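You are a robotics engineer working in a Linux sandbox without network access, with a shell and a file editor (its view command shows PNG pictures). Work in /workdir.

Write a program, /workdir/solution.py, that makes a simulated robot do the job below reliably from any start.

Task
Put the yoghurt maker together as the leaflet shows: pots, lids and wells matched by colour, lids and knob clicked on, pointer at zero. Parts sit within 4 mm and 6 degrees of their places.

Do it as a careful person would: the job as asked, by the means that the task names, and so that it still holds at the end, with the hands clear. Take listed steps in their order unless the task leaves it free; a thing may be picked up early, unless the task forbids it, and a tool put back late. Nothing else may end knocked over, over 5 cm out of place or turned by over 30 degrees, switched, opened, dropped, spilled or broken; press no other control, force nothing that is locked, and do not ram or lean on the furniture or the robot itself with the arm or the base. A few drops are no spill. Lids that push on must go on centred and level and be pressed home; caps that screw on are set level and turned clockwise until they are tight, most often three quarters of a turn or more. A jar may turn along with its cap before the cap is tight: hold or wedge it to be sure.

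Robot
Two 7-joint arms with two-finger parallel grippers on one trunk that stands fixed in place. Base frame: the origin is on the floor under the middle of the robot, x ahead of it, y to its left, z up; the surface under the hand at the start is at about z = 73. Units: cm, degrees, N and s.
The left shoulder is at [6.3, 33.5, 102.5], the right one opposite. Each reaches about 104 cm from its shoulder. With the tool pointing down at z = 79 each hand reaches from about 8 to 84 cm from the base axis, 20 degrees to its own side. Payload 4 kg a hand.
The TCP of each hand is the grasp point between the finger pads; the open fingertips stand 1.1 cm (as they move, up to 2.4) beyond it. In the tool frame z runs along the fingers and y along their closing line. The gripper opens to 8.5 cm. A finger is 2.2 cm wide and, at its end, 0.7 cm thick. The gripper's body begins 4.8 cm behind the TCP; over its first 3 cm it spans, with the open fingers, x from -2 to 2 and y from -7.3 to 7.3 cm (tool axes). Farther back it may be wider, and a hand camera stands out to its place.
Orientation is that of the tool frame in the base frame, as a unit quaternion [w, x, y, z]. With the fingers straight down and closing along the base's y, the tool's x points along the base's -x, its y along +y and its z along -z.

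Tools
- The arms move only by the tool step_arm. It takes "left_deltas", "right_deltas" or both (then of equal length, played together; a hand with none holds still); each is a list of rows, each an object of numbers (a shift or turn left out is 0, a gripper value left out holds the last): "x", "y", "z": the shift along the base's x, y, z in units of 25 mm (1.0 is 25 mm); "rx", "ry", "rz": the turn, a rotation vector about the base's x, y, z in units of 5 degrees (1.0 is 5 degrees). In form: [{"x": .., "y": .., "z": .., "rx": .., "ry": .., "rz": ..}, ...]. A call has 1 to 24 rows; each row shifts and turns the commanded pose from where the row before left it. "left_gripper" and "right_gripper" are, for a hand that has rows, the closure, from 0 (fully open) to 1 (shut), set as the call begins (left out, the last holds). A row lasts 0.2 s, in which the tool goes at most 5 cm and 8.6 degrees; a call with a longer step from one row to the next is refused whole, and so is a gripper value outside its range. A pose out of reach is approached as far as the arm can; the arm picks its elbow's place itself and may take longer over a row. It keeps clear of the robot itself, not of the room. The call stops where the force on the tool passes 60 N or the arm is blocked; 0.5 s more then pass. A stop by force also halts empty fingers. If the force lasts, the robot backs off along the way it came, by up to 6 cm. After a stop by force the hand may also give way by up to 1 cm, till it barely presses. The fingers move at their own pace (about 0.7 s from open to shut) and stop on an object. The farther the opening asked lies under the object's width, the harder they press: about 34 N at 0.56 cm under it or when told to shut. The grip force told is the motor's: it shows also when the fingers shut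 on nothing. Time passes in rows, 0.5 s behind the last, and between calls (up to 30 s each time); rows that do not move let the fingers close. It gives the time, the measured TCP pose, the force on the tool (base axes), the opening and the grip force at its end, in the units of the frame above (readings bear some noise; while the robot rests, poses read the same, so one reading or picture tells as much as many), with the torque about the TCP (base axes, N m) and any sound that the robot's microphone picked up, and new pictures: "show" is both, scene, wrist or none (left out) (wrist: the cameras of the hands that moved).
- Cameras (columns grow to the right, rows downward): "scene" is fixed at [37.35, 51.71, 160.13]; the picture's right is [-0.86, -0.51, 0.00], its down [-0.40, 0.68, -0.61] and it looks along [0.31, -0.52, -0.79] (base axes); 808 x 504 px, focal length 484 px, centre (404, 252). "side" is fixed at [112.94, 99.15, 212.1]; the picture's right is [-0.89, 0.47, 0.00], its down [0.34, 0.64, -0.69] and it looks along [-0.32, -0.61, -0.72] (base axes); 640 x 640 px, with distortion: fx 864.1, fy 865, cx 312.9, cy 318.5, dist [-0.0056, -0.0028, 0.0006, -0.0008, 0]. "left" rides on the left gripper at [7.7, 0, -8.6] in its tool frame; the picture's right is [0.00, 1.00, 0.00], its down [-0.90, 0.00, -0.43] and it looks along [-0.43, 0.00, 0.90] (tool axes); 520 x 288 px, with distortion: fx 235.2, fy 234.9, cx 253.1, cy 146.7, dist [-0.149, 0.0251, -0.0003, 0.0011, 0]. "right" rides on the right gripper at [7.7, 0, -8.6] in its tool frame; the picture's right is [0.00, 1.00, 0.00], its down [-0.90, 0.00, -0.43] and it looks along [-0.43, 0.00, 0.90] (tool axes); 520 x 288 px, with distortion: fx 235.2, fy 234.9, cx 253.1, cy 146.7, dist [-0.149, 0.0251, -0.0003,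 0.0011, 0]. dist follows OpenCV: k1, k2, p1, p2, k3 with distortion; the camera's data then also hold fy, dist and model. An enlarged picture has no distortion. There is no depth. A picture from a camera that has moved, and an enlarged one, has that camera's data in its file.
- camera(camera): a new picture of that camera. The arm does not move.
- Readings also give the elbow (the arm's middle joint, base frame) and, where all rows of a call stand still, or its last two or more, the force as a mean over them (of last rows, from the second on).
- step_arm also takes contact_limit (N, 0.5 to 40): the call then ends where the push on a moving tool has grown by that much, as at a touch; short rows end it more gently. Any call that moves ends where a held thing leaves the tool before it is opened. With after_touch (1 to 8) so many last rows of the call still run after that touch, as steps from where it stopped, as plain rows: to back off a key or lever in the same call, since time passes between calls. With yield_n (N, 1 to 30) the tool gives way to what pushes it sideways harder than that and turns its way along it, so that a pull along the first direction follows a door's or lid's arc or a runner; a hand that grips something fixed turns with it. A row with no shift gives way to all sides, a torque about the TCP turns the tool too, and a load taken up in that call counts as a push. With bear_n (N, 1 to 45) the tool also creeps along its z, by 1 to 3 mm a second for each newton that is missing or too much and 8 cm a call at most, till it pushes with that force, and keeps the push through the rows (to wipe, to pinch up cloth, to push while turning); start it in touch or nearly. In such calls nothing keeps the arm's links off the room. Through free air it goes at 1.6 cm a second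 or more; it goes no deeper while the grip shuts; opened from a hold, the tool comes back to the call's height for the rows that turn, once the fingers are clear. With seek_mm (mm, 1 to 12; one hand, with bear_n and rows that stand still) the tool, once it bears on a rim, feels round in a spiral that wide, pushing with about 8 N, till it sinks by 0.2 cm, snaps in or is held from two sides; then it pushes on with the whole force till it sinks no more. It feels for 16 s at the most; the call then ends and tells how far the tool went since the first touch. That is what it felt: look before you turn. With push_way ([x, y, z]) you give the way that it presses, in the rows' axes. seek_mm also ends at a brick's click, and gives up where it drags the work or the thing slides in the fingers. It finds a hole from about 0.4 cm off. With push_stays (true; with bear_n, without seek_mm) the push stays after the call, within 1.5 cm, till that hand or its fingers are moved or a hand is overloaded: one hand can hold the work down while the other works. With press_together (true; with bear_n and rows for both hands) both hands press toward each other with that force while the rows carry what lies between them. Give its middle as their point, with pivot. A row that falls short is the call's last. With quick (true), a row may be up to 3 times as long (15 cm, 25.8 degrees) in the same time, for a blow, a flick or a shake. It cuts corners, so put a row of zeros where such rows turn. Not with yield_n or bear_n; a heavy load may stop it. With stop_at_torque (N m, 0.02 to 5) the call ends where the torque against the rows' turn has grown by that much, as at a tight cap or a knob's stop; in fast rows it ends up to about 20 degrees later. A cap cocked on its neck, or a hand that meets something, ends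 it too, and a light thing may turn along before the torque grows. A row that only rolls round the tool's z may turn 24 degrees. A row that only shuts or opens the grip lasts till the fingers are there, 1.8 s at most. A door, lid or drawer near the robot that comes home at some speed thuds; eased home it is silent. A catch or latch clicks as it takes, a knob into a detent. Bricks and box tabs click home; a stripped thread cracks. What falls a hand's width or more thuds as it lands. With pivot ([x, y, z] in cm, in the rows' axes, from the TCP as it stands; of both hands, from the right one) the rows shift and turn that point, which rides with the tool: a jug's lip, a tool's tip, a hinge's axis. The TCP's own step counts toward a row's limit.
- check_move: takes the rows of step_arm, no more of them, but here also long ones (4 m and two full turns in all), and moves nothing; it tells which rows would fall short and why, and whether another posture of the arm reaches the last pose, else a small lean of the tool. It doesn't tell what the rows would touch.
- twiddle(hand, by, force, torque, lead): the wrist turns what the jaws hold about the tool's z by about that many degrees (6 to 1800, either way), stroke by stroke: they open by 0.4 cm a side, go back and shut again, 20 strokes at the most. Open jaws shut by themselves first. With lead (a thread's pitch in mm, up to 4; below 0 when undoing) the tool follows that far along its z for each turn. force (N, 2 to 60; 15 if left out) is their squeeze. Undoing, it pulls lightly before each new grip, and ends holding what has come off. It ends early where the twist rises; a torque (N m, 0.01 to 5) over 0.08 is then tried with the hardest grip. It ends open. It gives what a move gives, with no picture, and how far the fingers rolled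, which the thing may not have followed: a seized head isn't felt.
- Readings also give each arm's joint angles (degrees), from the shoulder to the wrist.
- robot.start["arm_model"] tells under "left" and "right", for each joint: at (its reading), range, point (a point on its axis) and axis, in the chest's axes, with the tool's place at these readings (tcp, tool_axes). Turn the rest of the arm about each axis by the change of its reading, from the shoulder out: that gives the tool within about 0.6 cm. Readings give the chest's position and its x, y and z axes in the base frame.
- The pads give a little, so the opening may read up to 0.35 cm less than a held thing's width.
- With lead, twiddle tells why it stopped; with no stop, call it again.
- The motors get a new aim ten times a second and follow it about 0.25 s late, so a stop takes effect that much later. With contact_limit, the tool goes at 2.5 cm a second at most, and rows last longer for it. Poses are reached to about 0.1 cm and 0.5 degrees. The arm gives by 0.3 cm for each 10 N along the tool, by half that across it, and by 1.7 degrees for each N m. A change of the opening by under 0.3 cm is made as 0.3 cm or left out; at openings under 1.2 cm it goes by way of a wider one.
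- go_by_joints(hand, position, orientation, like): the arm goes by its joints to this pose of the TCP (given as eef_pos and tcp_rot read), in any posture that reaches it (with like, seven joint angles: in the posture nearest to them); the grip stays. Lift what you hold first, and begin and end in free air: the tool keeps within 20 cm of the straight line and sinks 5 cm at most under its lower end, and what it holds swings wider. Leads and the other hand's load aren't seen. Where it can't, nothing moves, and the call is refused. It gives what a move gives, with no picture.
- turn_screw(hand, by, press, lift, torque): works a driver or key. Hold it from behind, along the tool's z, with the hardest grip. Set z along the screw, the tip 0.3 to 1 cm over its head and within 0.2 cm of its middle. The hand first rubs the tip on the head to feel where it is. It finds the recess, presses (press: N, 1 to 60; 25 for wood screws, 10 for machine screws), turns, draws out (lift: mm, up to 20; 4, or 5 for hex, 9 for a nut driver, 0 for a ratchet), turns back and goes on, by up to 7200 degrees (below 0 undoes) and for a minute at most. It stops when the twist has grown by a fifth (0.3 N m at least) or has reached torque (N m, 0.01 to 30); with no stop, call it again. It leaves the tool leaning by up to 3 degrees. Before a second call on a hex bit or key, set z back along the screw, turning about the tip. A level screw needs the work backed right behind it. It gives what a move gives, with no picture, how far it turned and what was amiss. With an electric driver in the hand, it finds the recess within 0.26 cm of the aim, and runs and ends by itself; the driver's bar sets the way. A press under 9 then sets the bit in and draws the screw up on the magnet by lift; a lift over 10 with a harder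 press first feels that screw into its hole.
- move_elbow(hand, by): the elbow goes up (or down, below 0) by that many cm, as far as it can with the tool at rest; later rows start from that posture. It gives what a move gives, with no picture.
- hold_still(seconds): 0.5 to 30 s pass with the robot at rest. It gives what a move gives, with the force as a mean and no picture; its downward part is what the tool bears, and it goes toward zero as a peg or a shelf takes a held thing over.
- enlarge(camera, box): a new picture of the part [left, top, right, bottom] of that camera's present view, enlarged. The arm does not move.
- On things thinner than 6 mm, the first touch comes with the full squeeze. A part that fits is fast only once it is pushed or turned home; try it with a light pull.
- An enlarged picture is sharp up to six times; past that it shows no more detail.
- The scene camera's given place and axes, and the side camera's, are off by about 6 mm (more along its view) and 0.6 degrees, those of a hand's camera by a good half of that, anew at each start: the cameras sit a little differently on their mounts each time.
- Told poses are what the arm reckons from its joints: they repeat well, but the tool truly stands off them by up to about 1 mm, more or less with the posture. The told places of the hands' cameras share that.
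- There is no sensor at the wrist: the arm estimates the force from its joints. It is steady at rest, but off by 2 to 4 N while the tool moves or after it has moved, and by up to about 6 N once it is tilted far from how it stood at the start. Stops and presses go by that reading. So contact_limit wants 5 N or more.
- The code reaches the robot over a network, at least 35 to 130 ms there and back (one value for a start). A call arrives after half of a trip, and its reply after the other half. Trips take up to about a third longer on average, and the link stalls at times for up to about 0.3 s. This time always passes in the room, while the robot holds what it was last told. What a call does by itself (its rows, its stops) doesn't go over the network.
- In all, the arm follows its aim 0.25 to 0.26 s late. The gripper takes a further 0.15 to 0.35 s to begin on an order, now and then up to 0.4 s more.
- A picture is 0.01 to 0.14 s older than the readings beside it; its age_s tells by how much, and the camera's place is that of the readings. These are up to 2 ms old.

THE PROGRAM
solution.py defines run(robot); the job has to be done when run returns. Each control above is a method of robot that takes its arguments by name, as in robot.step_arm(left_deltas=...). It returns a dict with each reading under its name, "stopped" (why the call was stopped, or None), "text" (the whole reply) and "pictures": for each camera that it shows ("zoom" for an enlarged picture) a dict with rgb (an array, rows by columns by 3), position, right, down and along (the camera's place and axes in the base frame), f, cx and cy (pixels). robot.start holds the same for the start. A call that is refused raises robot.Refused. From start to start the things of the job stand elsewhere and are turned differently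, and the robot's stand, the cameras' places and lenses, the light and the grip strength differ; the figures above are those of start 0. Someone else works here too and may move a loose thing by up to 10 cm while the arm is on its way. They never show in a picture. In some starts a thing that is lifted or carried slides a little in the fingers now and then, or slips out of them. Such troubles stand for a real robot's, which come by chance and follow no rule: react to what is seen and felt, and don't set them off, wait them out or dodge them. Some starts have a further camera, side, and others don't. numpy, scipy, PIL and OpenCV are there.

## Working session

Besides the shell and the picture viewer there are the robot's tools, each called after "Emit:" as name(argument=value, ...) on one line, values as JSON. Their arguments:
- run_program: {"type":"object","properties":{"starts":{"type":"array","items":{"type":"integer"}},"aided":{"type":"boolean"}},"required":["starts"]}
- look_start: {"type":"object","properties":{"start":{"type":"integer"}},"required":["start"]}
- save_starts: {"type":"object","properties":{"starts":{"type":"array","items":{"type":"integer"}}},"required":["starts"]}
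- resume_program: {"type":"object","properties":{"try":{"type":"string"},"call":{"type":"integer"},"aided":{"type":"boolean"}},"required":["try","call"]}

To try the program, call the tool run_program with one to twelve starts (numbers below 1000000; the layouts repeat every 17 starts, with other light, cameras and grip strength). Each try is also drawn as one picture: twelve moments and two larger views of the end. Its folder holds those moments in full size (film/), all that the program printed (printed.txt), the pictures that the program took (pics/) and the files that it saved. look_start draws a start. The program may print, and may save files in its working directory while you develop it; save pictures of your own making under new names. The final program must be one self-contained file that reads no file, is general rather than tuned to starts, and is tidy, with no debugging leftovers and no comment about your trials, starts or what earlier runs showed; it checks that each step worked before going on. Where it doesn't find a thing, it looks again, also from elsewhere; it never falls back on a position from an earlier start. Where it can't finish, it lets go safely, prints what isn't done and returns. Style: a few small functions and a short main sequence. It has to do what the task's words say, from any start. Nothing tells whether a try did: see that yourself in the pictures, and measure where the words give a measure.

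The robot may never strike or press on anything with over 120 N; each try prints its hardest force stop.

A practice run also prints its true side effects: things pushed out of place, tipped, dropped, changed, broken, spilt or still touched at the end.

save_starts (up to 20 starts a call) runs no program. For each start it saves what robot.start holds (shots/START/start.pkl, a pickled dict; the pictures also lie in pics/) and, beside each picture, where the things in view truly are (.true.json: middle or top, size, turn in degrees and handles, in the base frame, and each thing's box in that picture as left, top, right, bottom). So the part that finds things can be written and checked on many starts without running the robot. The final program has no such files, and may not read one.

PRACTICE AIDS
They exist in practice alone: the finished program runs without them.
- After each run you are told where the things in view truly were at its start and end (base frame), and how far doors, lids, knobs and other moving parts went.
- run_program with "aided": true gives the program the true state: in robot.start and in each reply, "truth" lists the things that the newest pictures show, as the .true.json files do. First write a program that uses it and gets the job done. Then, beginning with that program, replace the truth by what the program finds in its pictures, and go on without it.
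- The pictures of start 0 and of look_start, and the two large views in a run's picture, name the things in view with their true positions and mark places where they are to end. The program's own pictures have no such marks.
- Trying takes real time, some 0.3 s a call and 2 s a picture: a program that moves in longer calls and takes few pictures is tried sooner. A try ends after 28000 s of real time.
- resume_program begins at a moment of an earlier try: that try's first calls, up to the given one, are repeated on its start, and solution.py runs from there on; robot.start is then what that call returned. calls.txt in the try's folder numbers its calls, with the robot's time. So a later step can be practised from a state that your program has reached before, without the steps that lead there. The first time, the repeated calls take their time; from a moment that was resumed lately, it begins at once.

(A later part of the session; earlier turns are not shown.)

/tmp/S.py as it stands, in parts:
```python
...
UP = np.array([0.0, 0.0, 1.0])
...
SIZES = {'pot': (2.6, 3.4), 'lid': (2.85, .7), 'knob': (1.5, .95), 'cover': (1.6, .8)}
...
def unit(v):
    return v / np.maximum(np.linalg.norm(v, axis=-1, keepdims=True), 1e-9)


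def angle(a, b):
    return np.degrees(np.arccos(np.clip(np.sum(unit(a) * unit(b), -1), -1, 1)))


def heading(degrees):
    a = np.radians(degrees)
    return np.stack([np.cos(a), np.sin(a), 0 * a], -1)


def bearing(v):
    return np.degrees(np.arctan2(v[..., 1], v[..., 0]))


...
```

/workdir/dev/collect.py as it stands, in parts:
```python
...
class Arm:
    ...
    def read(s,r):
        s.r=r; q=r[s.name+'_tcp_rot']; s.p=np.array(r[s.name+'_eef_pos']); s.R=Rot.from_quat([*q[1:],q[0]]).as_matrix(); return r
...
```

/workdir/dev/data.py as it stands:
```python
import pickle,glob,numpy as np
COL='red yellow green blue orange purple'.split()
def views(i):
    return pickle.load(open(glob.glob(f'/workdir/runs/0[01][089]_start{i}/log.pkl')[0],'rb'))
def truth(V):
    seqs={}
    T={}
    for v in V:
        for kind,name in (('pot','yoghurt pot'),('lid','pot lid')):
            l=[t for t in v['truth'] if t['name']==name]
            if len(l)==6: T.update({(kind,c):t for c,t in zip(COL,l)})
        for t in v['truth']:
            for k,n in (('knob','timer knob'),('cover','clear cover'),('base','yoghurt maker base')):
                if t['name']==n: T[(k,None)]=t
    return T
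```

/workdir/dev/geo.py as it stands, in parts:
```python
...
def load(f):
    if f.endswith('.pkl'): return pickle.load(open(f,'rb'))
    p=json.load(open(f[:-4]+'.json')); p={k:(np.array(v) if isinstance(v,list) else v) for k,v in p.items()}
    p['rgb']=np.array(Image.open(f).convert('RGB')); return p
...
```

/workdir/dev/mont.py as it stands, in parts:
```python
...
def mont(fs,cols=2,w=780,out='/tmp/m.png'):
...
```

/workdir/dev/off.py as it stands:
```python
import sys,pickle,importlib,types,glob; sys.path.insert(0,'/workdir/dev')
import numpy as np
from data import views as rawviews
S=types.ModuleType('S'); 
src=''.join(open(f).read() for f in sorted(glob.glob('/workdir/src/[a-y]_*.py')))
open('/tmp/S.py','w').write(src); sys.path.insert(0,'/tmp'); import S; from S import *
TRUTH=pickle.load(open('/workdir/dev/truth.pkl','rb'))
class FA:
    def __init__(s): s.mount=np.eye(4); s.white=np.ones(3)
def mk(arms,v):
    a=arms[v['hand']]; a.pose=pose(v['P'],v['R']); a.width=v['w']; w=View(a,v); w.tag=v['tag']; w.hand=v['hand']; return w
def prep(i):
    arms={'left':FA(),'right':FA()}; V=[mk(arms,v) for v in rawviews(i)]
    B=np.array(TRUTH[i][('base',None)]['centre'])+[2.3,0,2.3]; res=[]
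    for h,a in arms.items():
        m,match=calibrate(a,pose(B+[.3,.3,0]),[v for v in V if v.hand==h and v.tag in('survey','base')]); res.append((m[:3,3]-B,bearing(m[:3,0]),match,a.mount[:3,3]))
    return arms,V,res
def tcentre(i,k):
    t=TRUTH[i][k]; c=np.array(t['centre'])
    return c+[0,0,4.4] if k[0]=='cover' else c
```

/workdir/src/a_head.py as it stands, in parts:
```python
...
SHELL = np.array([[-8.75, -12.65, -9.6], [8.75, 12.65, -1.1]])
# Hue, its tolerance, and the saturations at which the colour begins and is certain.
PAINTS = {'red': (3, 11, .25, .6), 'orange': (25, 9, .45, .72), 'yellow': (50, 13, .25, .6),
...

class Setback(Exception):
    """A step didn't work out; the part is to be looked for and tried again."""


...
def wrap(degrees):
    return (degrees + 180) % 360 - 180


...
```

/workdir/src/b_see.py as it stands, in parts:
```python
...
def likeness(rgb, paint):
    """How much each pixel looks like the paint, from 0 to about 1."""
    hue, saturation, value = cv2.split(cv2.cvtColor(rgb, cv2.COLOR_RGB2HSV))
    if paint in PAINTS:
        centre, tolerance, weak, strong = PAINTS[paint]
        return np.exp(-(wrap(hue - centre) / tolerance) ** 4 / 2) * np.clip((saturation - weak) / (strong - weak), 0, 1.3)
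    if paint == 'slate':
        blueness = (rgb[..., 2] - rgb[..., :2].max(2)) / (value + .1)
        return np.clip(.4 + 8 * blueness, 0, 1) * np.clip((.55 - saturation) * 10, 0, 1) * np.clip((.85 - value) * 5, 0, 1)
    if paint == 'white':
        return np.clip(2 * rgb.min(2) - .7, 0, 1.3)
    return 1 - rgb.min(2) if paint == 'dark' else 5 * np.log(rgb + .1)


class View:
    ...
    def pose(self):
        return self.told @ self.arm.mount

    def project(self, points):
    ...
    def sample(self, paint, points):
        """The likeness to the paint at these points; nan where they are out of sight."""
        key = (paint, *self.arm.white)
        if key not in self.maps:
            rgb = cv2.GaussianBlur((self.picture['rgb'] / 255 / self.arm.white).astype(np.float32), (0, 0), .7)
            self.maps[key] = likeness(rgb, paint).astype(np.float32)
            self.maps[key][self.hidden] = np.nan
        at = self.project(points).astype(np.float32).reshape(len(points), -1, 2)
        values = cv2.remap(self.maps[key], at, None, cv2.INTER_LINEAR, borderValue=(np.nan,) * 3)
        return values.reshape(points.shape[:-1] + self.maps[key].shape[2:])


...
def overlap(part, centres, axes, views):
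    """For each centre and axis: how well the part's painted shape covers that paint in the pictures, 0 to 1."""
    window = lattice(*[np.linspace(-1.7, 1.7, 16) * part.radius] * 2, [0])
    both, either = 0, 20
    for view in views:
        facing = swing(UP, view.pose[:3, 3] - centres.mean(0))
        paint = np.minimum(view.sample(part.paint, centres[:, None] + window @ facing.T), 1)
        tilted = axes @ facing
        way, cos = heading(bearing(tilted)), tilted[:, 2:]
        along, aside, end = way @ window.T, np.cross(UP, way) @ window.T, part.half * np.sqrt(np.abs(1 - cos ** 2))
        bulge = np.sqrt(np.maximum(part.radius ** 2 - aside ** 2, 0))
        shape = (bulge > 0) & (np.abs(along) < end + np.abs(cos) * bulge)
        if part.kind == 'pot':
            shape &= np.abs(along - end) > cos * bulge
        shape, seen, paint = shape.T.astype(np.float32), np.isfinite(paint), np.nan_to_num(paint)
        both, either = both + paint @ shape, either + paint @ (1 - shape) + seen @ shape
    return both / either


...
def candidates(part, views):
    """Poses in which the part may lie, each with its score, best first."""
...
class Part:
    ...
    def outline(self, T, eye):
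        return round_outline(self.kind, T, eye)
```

```bash
cd /workdir && cat > dev/viz.py <<'E'
from off import *; from mont import mont
def crop(v,T,outline,paint=None,size=6,px=200,c=None):
    c=T[:3,3] if c is None else c
    uv=v.project(c); r=np.linalg.norm(v.project(c+size*v.pose[:3,0])-uv); k=px/2/r
    M=np.array([[k,0,px/2-k*uv[0]],[0,k,px/2-k*uv[1]]])
    if paint:
        v.sample(paint,np.zeros((1,3))); m=v.maps[(paint,*v.arm.white)]; im=np.dstack([np.nan_to_num(m,nan=.3).clip(0,1)*255]*3).astype('u1')
    else: im=v.picture['rgb']
    im=cv2.warpAffine(im,M,(px,px),flags=cv2.INTER_LINEAR)
    pts=outline(T,v.pose[:3,3])[0]
    for p in v.project(pts)*k+M[:,2]:
        if np.abs(p).max()<1e4: cv2.circle(im,tuple(np.round(p*16).astype(int)),14,(255,0,255),-1,cv2.LINE_AA,4)
    return im
E
cat > /tmp/t2.py <<'E'
import sys,time; sys.path.insert(0,'/workdir/dev')
from viz import *
i=15
arms,V,res=prep(i); sv=[v for v in V if v.tag=='survey']; ims=[]
for k in (('pot','blue'),('lid','green'),('lid','orange'),('knob',None)):
    p=Part(k[0],k[1] or 'slate'); T=pose(tcentre(i,k))
    print(k,overlap(p,T[None,:3,3],T[None,:3,2],sv))
    for paint in (None,p.paint): ims+=[crop(v,T,p.outline,paint) for v in sv]
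mont(ims,8,180)
E
python /tmp/t2.py
```

```text
('pot', 'blue') [[0.49336788]]
('lid', 'green') [[0.6506699]]
('lid', 'orange') [[0.14129156]]
('knob', None) [[0.58523244]]
```

View /tmp/m.png

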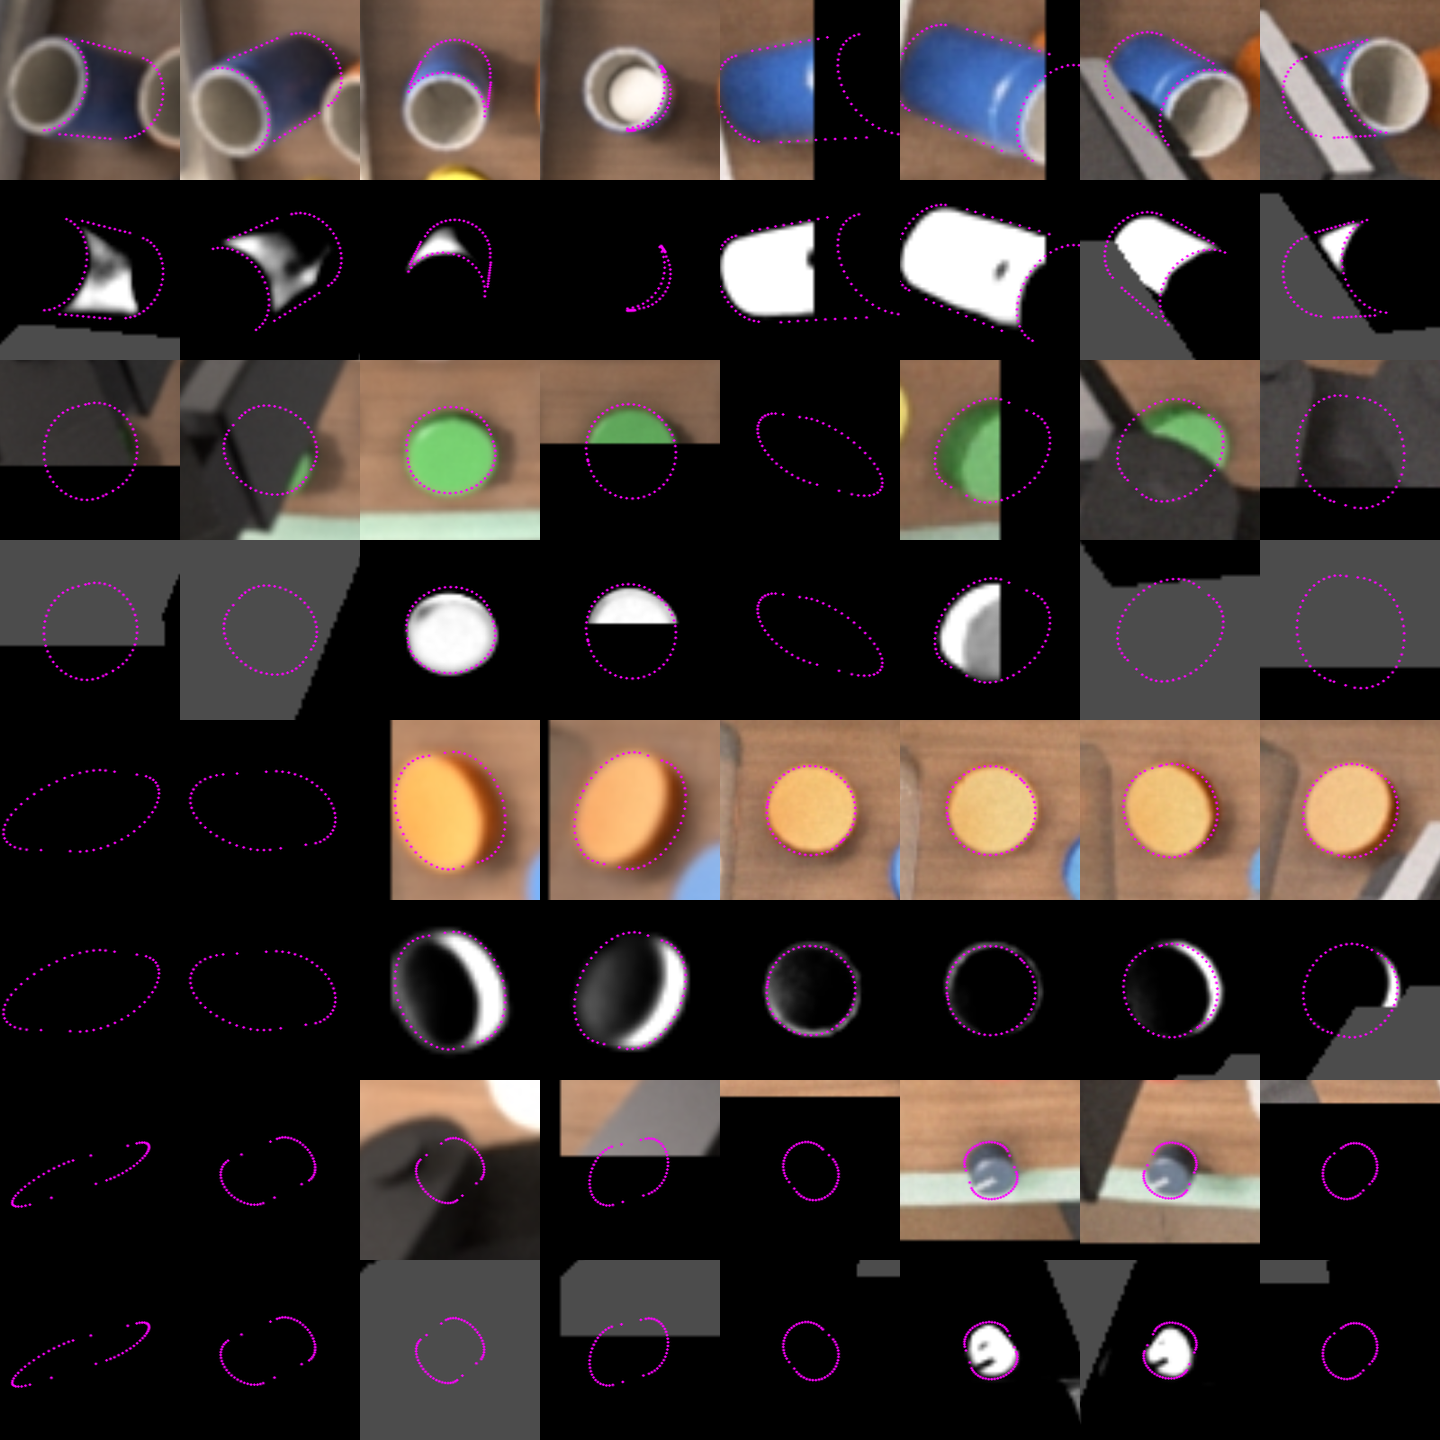

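```bash
cd /workdir && cat > dev/pix.py <<'E'
import sys; sys.path.insert(0,'/workdir/dev')
from off import *
from multiprocessing import Pool
def go(i):
    arms,V,res=prep(i); out={}; rng=np.random.default_rng(i); TT=TRUTH[i]; B=np.array(TT[('base',None)]['centre'])
    cs=np.array([tcentre(i,k) for k in TT if k[0] in('pot',)]); cov=tcentre(i,('cover',None))
    def add(name,v,P):
        eye=v.pose[:3,3]; d=unit(eye-P); ok=np.ones(len(P),bool)
        for k in TT:
            if k[0]=='base' or k==name: continue
            c=tcentre(i,k)-[0,0,4*(k[0]=='cover')]; t=np.sum((c-P)*d,1); dist=np.linalg.norm(P+d*np.maximum(t,0)[:,None]-c,axis=1); ok&=dist>{'pot':4.4,'lid':3.2,'knob':2,'cover':16}[k[0]]
        if name!='tray':
            Q=P+d*((79-P[:,2])/d[:,2])[:,None]; ok&=~((abs(Q[:,0]-B[0])<12.5)&(abs(Q[:,1]-B[1])<14)&(P[:,2]<79))
        ok&=np.isfinite(v.sample('dark',P))
        if not ok.any(): return
        uv=v.project(P[ok]).astype('f4')[None]; rgb=cv2.remap(cv2.GaussianBlur(v.picture['rgb'],(0,0),.7),uv,None,1)[0]
        out.setdefault(name,[]).append(np.c_[rgb/255/v.arm.white,rgb/255,np.full(len(rgb),i)])
    for v in V:
        eye=v.pose[:3,3]
        for k,t in TT.items():
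            if k[0] in('base',) or t['tilt']>1: continue
            c=tcentre(i,k); r,h=SIZES[k[0]]
            if np.linalg.norm(eye-c)>60: continue
            if k[0]=='pot':
                if angle(eye-c,UP)<15: continue
                P=c+heading(bearing(eye-c)+rng.uniform(-55,55,12))*r+rng.uniform(-.7,.6,(12,1))*h*UP
            else: P=c+heading(rng.uniform(0,360,12))*rng.uniform(0,.7*r,(12,1))+h*UP
            add(k,v,P)
        P=B*[1,1,0]+np.c_[rng.uniform(-16,14,40),rng.uniform(-41,41,40),np.full(40,74.5)]; add('wood',v,P[abs(P[:,1]-B[1])>15])
        P=B*[1,1,0]+np.c_[rng.uniform(-20,35,40),rng.uniform(-60,-16,40),np.full(40,73)]; add('table',v,P[(P[:,0]>B[0]+18)|(P[:,1]<B[1]-46)] if True else P)
    return {k:np.vstack(x) for k,x in out.items()}
if __name__=='__main__':
    O=Pool(2).map(go,range(17)); D={}
    for o in O:
        for k,x in o.items(): D.setdefault(k,[]).append(x)
    pickle.dump({k:np.vstack(x) for k,x in D.items()},open('/workdir/dev/pix.pkl','wb'))
E
python - <<'E'
s=open('/workdir/src/b_see.py').read()
s=s.replace("""        at = self.project(points).astype(np.float32).reshape(len(points), -1, 2)
""","""        if not len(points):
            return np.zeros(points.shape[:-1] + self.maps[key].shape[2:])
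        at = self.project(points).astype(np.float32).reshape(len(points), -1, 2)
""")
open('/workdir/src/b_see.py','w').write(s)
E
export OMP_NUM_THREADS=1; python dev/pix.py; python -c "import matplotlib; print(matplotlib.__version__)"; cat > /tmp/t3.py <<'E'
import pickle,numpy as np,cv2,sys; sys.path.insert(0,'/workdir/dev'); from mont import mont
D=pickle.load(open('/workdir/dev/pix.pkl','rb'))
col={'red':(255,0,0),'orange':(255,140,0),'yellow':(255,255,0),'green':(0,255,0),'blue':(60,100,255),'purple':(220,0,255),'wood':(140,90,60),'table':(0,200,200),'knob':(150,150,220),'cover':(255,255,255)}
A=np.zeros((450,1440,3),'u1');Bm=np.zeros((600,720,3),'u1');C=Bm.copy()
rng=np.random.default_rng(0); rows=[]
for k,x in D.items():
    n=k if isinstance(k,str) else k[1] or k[0]; x=x[rng.permutation(len(x))[:4000]]
    hsv=cv2.cvtColor(x[None,:,:3].astype('f4'),cv2.COLOR_RGB2HSV)[0]; rows+=[(n,*h) for h in hsv]
    print(k,len(x),np.percentile(np.c_[(hsv[:,0]+30)%360-30,hsv[:,1:]],[2,50,98],axis=0).T.round(2).tolist())
for j in rng.permutation(len(rows)):
    n,h,s,v=rows[j]; h=(h+30)%360
    A[int(449-s*449),int(h*4)%1440]=col[n]
    if 15<h<105: Bm[int(599-min(v,1.19)*500),int((h-15)*8)]=col[n]
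    if n in('orange','wood'): C[int(599-min(v,1.19)*500),int(s*719)]=col[n]
cv2.imwrite('/tmp/m.png',np.vstack([A,np.hstack([Bm,C])])[...,::-1])
E
python /tmp/t3.py
```

```text
('pot', 'red') 1834 [[4.13, 10.01, 32.65], [0.2, 0.66, 0.84], [0.22, 0.4, 0.65]]
('pot', 'green') 1936 [[46.86, 98.46, 131.58], [0.23, 0.45, 0.57], [0.15, 0.28, 0.51]]
('pot', 'blue') 2402 [[-18.64, 227.9, 315.51], [0.12, 0.35, 0.67], [0.16, 0.32, 0.68]]
('pot', 'orange') 1853 [[20.33, 23.75, 29.4], [0.53, 0.78, 0.9], [0.29, 0.51, 0.9]]
('pot', 'purple') 1401 [[-24.86, 292.04, 326.63], [0.1, 0.36, 0.5], [0.2, 0.33, 0.49]]
('lid', 'yellow') 1874 [[43.7, 53.42, 71.94], [0.09, 0.63, 0.77], [0.68, 0.94, 1.01]]
('lid', 'green') 1838 [[110.9, 119.05, 124.53], [0.31, 0.42, 0.48], [0.37, 0.62, 0.84]]
('lid', 'purple') 1271 [[272.23, 277.19, 286.92], [0.29, 0.45, 0.51], [0.38, 0.65, 0.88]]
('knob', None) 895 [[93.49, 214.82, 223.36], [0.03, 0.2, 0.3], [0.25, 0.49, 0.96]]
wood 1872 [[20.94, 25.07, 28.43], [0.24, 0.35, 0.44], [0.28, 0.48, 0.71]]
table 2189 [[101.76, 136.42, 152.74], [0.12, 0.15, 0.18], [0.37, 0.59, 0.81]]
('lid', 'red') 1385 [[1.2, 3.25, 5.7], [0.39, 0.63, 0.71], [0.58, 0.82, 1.0]]
('lid', 'blue') 2250 [[208.36, 219.04, 221.83], [0.32, 0.58, 0.67], [0.63, 0.83, 1.05]]
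('lid', 'orange') 2024 [[20.14, 27.03, 40.49], [0.41, 0.68, 0.81], [0.73, 0.91, 1.01]]
('cover', None) 1110 [[16.76, 206.58, 241.58], [0.01, 0.04, 0.12], [0.83, 0.99, 1.06]]
('pot', 'yellow') 1323 [[35.54, 42.01, 59.22], [0.36, 0.71, 0.85], [0.33, 0.53, 0.92]]Traceback (most recent call last):
  File "<string>", line 1, in <module>
    import matplotlib; print(matplotlib.__version__)
    ^^^^^^^^^^^^^^^^^
ModuleNotFoundError: No module named 'matplotlib'
```

View /tmp/m.png

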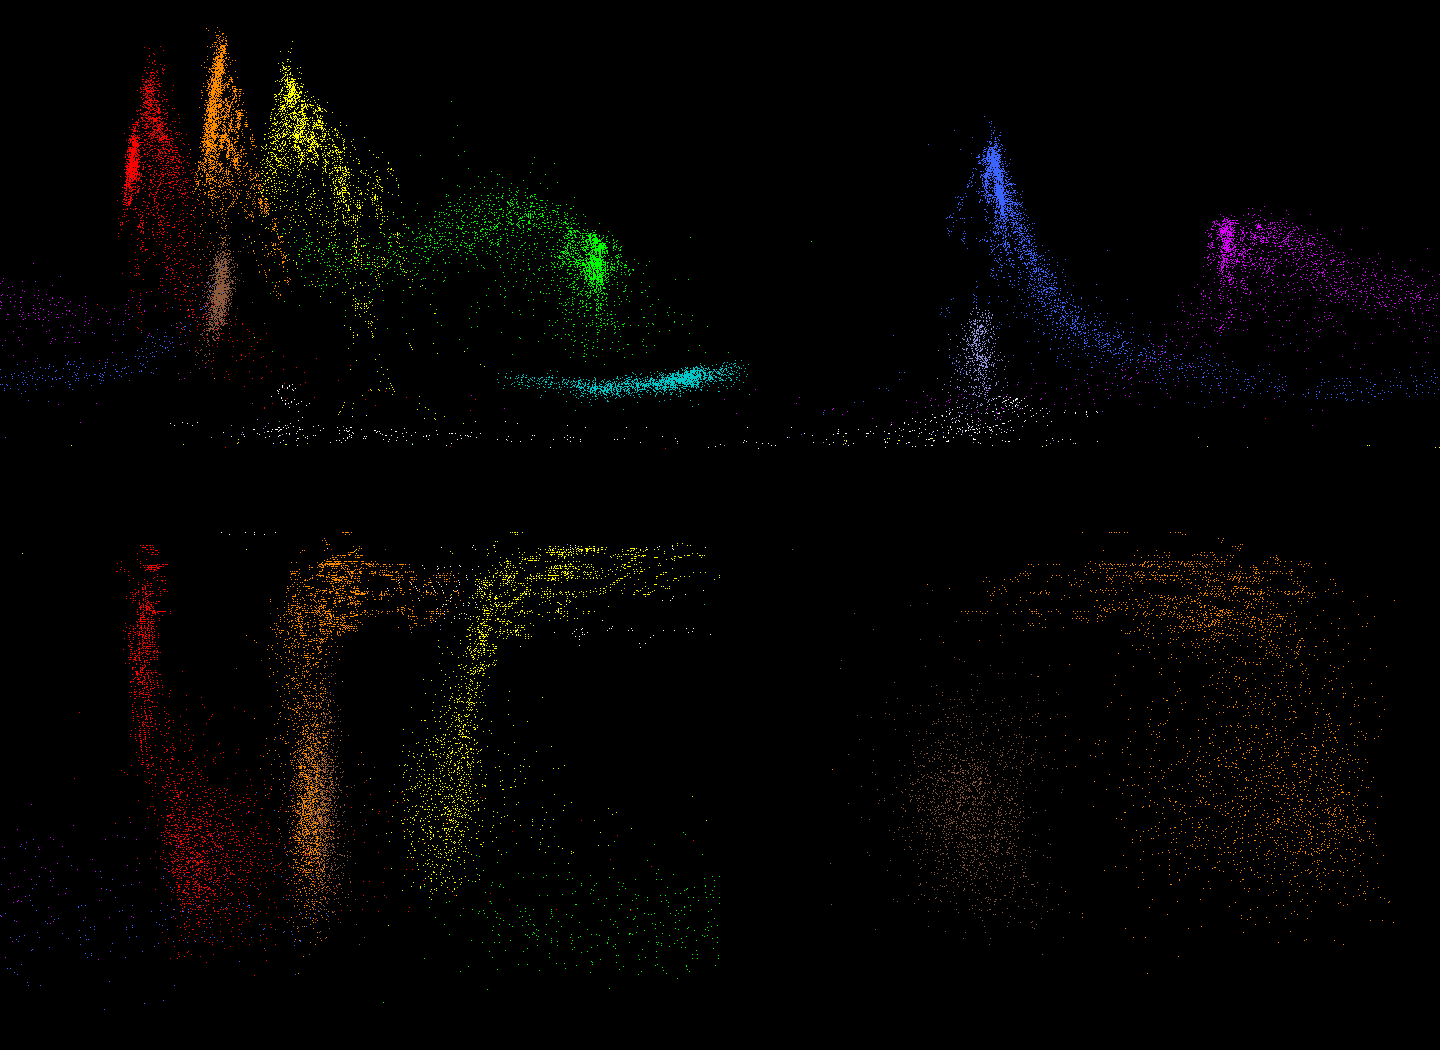

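```bash
cd /workdir && python - <<'E'
s=open('src/a_head.py').read()
a=s.index('# Hue, its'); b=s.index('class Setback')
s=s[:a]+'''# The range of hues and the least saturation.
PAINTS = {'red': (-15, 17, .45), 'orange': (17, 34, .54), 'yellow': (35, 66, .4),
          'green': (66, 135, .27), 'blue': (195, 252, .24), 'purple': (258, 345, .22)}


'''+s[b:]
open('src/a_head.py','w').write(s)
s=open('src/b_see.py').read()
a=s.index('        centre, tolerance, weak'); b=s.index("    if paint == 'slate'")
s=s[:a]+'''        first, last, least = PAINTS[paint]
        glare = np.clip((value - .8) / .15, 0, 1)  # overexposure yellows and pales a colour
        inside = (last - first) / 2 - np.abs(wrap(hue - 7 * glare - (first + last) / 2))
        return np.clip(.5 + inside / 4, 0, 1) * np.clip(.5 + (saturation * (1 + .4 * glare) - least) / .14, 0, 1)
'''+s[b:]
s=s.replace("paint = np.minimum(view.sample(part.paint, centres[:, None] + window @ facing.T), 1)","paint = view.sample(part.paint, centres[:, None] + window @ facing.T)")
s=s.replace("np.clip(2 * rgb.min(2) - .7, 0, 1.3)","np.clip(3 * rgb.min(2) - 1.5, 0, 1)")
open('src/b_see.py','w').write(s)
E
cat > /tmp/t.py <<'E'
import sys,time; sys.path.insert(0,'/workdir/dev')
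from off import *
np.set_printoptions(precision=1,suppress=True,linewidth=200)
from multiprocessing import Pool
def go(i):
    t0=time.process_time(); arms,V,res=prep(i); sv=[v for v in V if v.tag=='survey']; out=[]; s=''
    for k,t in TRUTH[i].items():
        if k[0] in('base','cover'): continue
        p=Part(k[0],k[1] or {'knob':'slate','cover':'white'}[k[0]]); c=tcentre(i,k)
        C=candidates(p,sv)
        good=[(sc,T) for sc,T in C if np.linalg.norm(T[:3,3]-c)<1.5]; bad=[(sc,T) for sc,T in C if np.linalg.norm(T[:3,3]-c)>=2.5]
        g=good[0][0] if good else 0; b=bad[0][0] if bad else 0
        e=np.linalg.norm(C[0][1][:3,3]-c) if C else 99; tl=angle(C[0][1][:3,2],UP) if C else 0
        if k[0]!='pot': tl=min(tl,180-tl)
        out.append((k[0],g,b,e,abs(tl-t['tilt'])))
        if g<b+.03 or g<.3 or abs(tl-t['tilt'])>20: s+=f"  {k} c={c} good {g:.2f} bad {b:.2f} {bad[0][1][:3,3] if bad else ''} tilt {tl:.0f}/{t['tilt']}\n"
    print(i,'%.0fs'%(time.process_time()-t0),'\n'+s,end='',flush=True)
    return out
O=sum(Pool(2).map(go,range(17)),[])
np.set_printoptions(precision=2)
for k in ('pot','lid','knob'):
    a=np.array([o[1:] for o in O if o[0]==k]); print(k,np.percentile(a,[0,10,50,90,100],axis=0).T)
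E
export OMP_NUM_THREADS=1; python /tmp/t.py
```

```text
0 23s 
  ('pot', 'green') c=[ 86.8 -31.1  76.4] good 0.73 bad 0.70 [ 57.1 -38.4  76.9] tilt 2/0
  ('lid', 'red') c=[59.4  9.7 75.2] good 0.65 bad 0.67 [ 78.4 -34.7  76.2] tilt 53/0
  ('knob', None) c=[48.8 -6.1 75.4] good 0.45 bad 0.38 [36.4 -5.4 81.5] tilt 41/0
3 26s 
  ('pot', 'red') c=[ 60.5 -23.   77.9] good 0.67 bad 0.72 [43.6 24.  76.5] tilt 43/0
  ('pot', 'yellow') c=[ 50.6 -35.6  77.9] good 0.75 bad 0.73 [ 39.5 -12.8  77.8] tilt 2/0
  ('pot', 'green') c=[ 60.5 -14.5  77.9] good 0.70 bad 0.74 [ 36.8 -24.   77.7] tilt 8/0
  ('pot', 'blue') c=[ 51.5 -14.5  77.9] good 0.62 bad 0.67 [52.4 24.7 77.5] tilt 27/0
  ('pot', 'orange') c=[ 51.5 -23.   77.9] good 0.66 bad 0.64 [63.1 24.8 76.5] tilt 1/0
  ('pot', 'purple') c=[ 60.7 -34.8  77.9] good 0.70 bad 0.68 [ 39.  -33.1  77.7] tilt 1/0
  ('knob', None) c=[34.5 10.4 75.4] good 0.40 bad 0.51 [ 40.4 -32.8  76.9] tilt 14/0
1 25s 
  ('pot', 'red') c=[ 75.3 -18.   76.4] good 0.60 bad 0.73 [49.1 23.2 75.5] tilt 64/0
  ('pot', 'green') c=[ 66.8 -12.6  77.9] good 0.70 bad 0.68 [ 45.8 -22.3  77.2] tilt 3/0
  ('pot', 'blue') c=[ 56.5 -14.5  77.9] good 0.59 bad 0.69 [57.2 24.8 77.1] tilt 35/0
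  ('pot', 'purple') c=[ 70.8 -33.1  77.9] good 0.70 bad 0.70 [ 50.2 -35.1  77.2] tilt 1/0
  ('knob', None) c=[43.8 22.1 75.4] good 0.46 bad 0.42 [ 71.9 -33.7  74.3] tilt 71/0
4 25s 
  ('pot', 'blue') c=[ 65.4 -13.8  77.9] good 0.72 bad 0.70 [64.2 24.8 77.2] tilt 1/0
  ('pot', 'orange') c=[ 64.  -23.9  77.9] good 0.71 bad 0.68 [75.4 25.6 77. ] tilt 2/0
  ('pot', 'purple') c=[ 72.9 -36.5  77.9] good 0.72 bad 0.72 [ 52.1 -34.2  77.1] tilt 29/0
2 24s 
  ('pot', 'red') c=[ 62.7 -38.6  77.9] good 0.57 bad 0.67 [44.   9.3 77.3] tilt 25/0
  ('pot', 'green') c=[ 60.5 -29.5  77.9] good 0.67 bad 0.71 [ 41.2 -37.2  77.7] tilt 22/0
  ('pot', 'blue') c=[ 51.5 -29.5  77.9] good 0.56 bad 0.67 [52.3  9.7 77.4] tilt 28/0
  ('pot', 'orange') c=[ 51.5 -38.   77.9] good 0.54 bad 0.69 [62.9  9.5 76.9] tilt 32/0
  ('pot', 'purple') c=[ 64.2 -46.8  77.9] good 0.45 bad 0.71 [ 41.2 -46.3  77.8] tilt 14/0
  ('knob', None) c=[35.3 -5.  75.4] good 0.52 bad 0.45 [ 41.8 -45.   76.1] tilt 89/0
5 29s 
  ('pot', 'red') c=[ 79.2 -21.4  76.4] good 0.68 bad 0.69 [53.8 31.  77.1] tilt 30/0
  ('pot', 'blue') c=[61.5 -9.5 77.9] good 0.58 bad 0.68 [64.1 29.7 77.4] tilt 28/0
  ('pot', 'orange') c=[ 59.8 -18.6  77.9] good 0.71 bad 0.71 [73.1 29.6 76.8] tilt 0/0
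  ('pot', 'purple') c=[ 74.9 -31.2  77.9] good 0.67 bad 0.71 [ 50.  -29.5  77.2] tilt 22/0
  ('knob', None) c=[45.2 15.3 75.4] good 0.61 bad 0.41 [35.4 -4.9 80.9] tilt 36/0
6 27s 
  ('pot', 'red') c=[ 64.8 -23.2  77.9] good 0.70 bad 0.72 [43.7 23.8 76.6] tilt 42/0
  ('pot', 'blue') c=[ 51.5 -14.5  77.9] good 0.66 bad 0.69 [53.5 26.4 77.4] tilt 24/0
  ('pot', 'orange') c=[ 51.5 -23.   77.9] good 0.66 bad 0.69 [63.  24.8 76.9] tilt 34/0
  ('pot', 'purple') c=[ 63.  -32.7  77.9] good 0.63 bad 0.68 [ 42.  -30.9  77. ] tilt 35/0
  ('knob', None) c=[33.6 30.1 75.4] good 0.58 bad 0.42 [ 42.9 -30.1  75.9] tilt 78/0
9 30s 
  ('pot', 'yellow') c=[ 51.5 -46.5  77.9] good 0.60 bad 0.70 [ 41.3 -29.3  77.6] tilt 15/0
  ('pot', 'green') c=[ 69.2 -23.1  76.4] good 0.69 bad 0.71 [ 41.4 -37.4  77.7] tilt 22/0
  ('pot', 'blue') c=[ 51.5 -29.5  77.9] good 0.55 bad 0.68 [52.5  9.6 77.4] tilt 28/0
  ('pot', 'purple') c=[ 60.5 -46.5  77.9] good 0.66 bad 0.72 [ 41.3 -45.7  77.6] tilt 29/0
  ('knob', None) c=[35.9  5.4 75.4] good 0.00 bad 0.50 [ 42.4 -45.4  76.6] tilt 11/0
7 26s 
  ('pot', 'yellow') c=[ 56.5 -31.5  77.9] good 0.64 bad 0.68 [ 46.1 -13.8  77.4] tilt 33/0
  ('pot', 'blue') c=[ 55.4 -14.9  77.9] good 0.58 bad 0.64 [57.3 24.7 77. ] tilt 35/0
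  ('knob', None) c=[36.7 11.2 74.5] good 0.55 bad 0.38 [ 46.  -37.8  75.2] tilt 20/90
10 30s 
  ('pot', 'yellow') c=[ 66.5 -26.5  77.9] good 0.72 bad 0.71 [57.6 -9.2 76.7] tilt 2/0
  ('knob', None) c=[50.3 22.1 75.4] good 0.58 bad 0.46 [ 54.  -34.3  73.9] tilt 78/0
8 28s 
  ('pot', 'yellow') c=[ 64.3 -34.3  77.9] good 0.69 bad 0.73 [ 46.1 -13.9  77.5] tilt 30/0
  ('pot', 'blue') c=[ 59.7 -18.   77.9] good 0.66 bad 0.69 [57.3 24.7 77.1] tilt 35/0
11 26s 
  ('pot', 'red') c=[ 64.8 -28.9  77.9] good 0.66 bad 0.70 [40.1 21.1 77.4] tilt 20/0
  ('pot', 'green') c=[ 60.3 -18.4  77.9] good 0.55 bad 0.71 [ 41.3 -27.9  77.9] tilt 11/0
  ('pot', 'blue') c=[ 53.3 -18.9  77.9] good 0.55 bad 0.68 [52.4 19.8 77.4] tilt 30/0
  ('pot', 'orange') c=[ 52.6 -28.7  77.9] good 0.69 bad 0.70 [63.  19.9 77. ] tilt 34/0
  ('pot', 'purple') c=[ 60.5 -36.5  77.9] good 0.66 bad 0.69 [ 38.7 -41.3  78.2] tilt 25/0
  ('knob', None) c=[35.8 14.3 75.4] good 0.58 bad 0.44 [ 40.2 -41.8  76.8] tilt 39/0
12 24s 
  ('pot', 'red') c=[ 81.8 -33.   76.4] good 0.55 bad 0.66 [46.5 17.  77.1] tilt 25/0
  ('pot', 'yellow') c=[ 61.5 -41.5  77.9] good 0.56 bad 0.71 [ 50.5 -23.7  75.7] tilt 66/0
  ('pot', 'blue') c=[ 61.5 -24.5  77.9] good 0.63 bad 0.68 [64.2 14.5 77.2] tilt 31/0
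  ('pot', 'orange') c=[ 61.5 -33.   77.9] good 0.58 bad 0.64 [72.8 14.8 77.3] tilt 25/0
  ('pot', 'purple') c=[ 74.3 -41.6  77.9] good 0.73 bad 0.71 [ 50.8 -40.8  77. ] tilt 1/0
  ('knob', None) c=[44.4 -0.2 75.4] good 0.64 bad 0.41 [ 52.5 -42.4  74.8] tilt 83/0
15 21s 
  ('pot', 'green') c=[65.2 -8.5 77.9] good 0.76 bad 0.74 [ 38.7 -20.5  77.3] tilt 2/0
  ('pot', 'blue') c=[51.5 -9.5 77.9] good 0.66 bad 0.75 [52.8 29.5 77.3] tilt 17/0
  ('pot', 'purple') c=[ 65.3 -26.5  77.9] good 0.71 bad 0.71 [ 41.2 -29.6  77.4] tilt 1/0
  ('knob', None) c=[34.6 29.7 75.4] good 0.63 bad 0.44 [ 41.9 -31.5  75.2] tilt 82/0
13 27s 
  ('pot', 'blue') c=[ 56.5 -14.5  77.9] good 0.58 bad 0.69 [57.2 24.8 77.1] tilt 34/0
  ('pot', 'orange') c=[ 56.7 -21.8  77.9] good 0.57 bad 0.71 [65.8 24.6 75.7] tilt 68/0
  ('lid', 'yellow') c=[ 46.5 -14.5  75.2] good 0.47 bad 0.51 [ 56.4 -31.5  76.1] tilt 12/0
  ('knob', None) c=[36.6 15.7 74.5] good 0.50 bad 0.47 [ 45.2 -32.1  74.7] tilt 38/90
16 25s 
  ('pot', 'red') c=[ 69.8 -27.7  77. ] good 0.76 bad 0.73 [43.9 26.  75.2] tilt 20/19
  ('pot', 'yellow') c=[ 51.5 -31.5  77.9] good 0.60 bad 0.70 [ 41.8 -15.6  76.4] tilt 57/0
  ('pot', 'green') c=[ 60.9 -18.1  77.9] good 0.68 bad 0.68 [ 41.3 -23.1  77.8] tilt 2/0
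  ('pot', 'blue') c=[ 51.5 -14.5  77.9] good 0.61 bad 0.68 [52.4 24.7 77.4] tilt 28/0
  ('pot', 'orange') c=[ 51.5 -23.   77.9] good 0.65 bad 0.70 [62.5 27.1 76.5] tilt 43/0
  ('pot', 'purple') c=[ 61.7 -37.4  77.9] good 0.65 bad 0.69 [ 42.3 -35.9  77.8] tilt 22/0
  ('knob', None) c=[34.6 21.9 75.4] good 0.42 bad 0.46 [ 40.8 -37.3  74.9] tilt 89/0
14 32s 
  ('pot', 'red') c=[ 74.9 -21.8  77.9] good 0.63 bad 0.71 [53.4 24.6 77.1] tilt 33/0
  ('pot', 'blue') c=[ 61.5 -14.5  77.9] good 0.60 bad 0.68 [64.8 23.7 77.4] tilt 26/0
  ('pot', 'orange') c=[ 61.5 -23.   77.9] good 0.66 bad 0.71 [72.5 24.6 77.4] tilt 17/0
  ('pot', 'purple') c=[ 75.8 -31.2  77.9] good 0.62 bad 0.70 [ 52.3 -32.5  77.2] tilt 27/0
pot [[ 0.45  0.57  0.69  0.78  0.88]
 [ 0.42  0.61  0.69  0.73  0.75]
 [ 0.05  0.11  0.41 49.14 61.24]
 [ 0.02  0.73  4.28 34.69 68.09]]
lid [[ 0.45  0.74  0.82  0.85  0.87]
 [ 0.3   0.44  0.53  0.64  0.73]
 [ 0.06  0.16  0.27  0.48 48.3 ]
 [ 0.38  1.52  3.74  8.16 53.04]]
knob [[ 0.    0.41  0.55  0.62  0.64]
 [ 0.38  0.38  0.42  0.48  0.51]
 [ 0.09  0.23  0.47 18.43 51.21]
 [10.73 14.98 51.7  85.47 88.82]]
```

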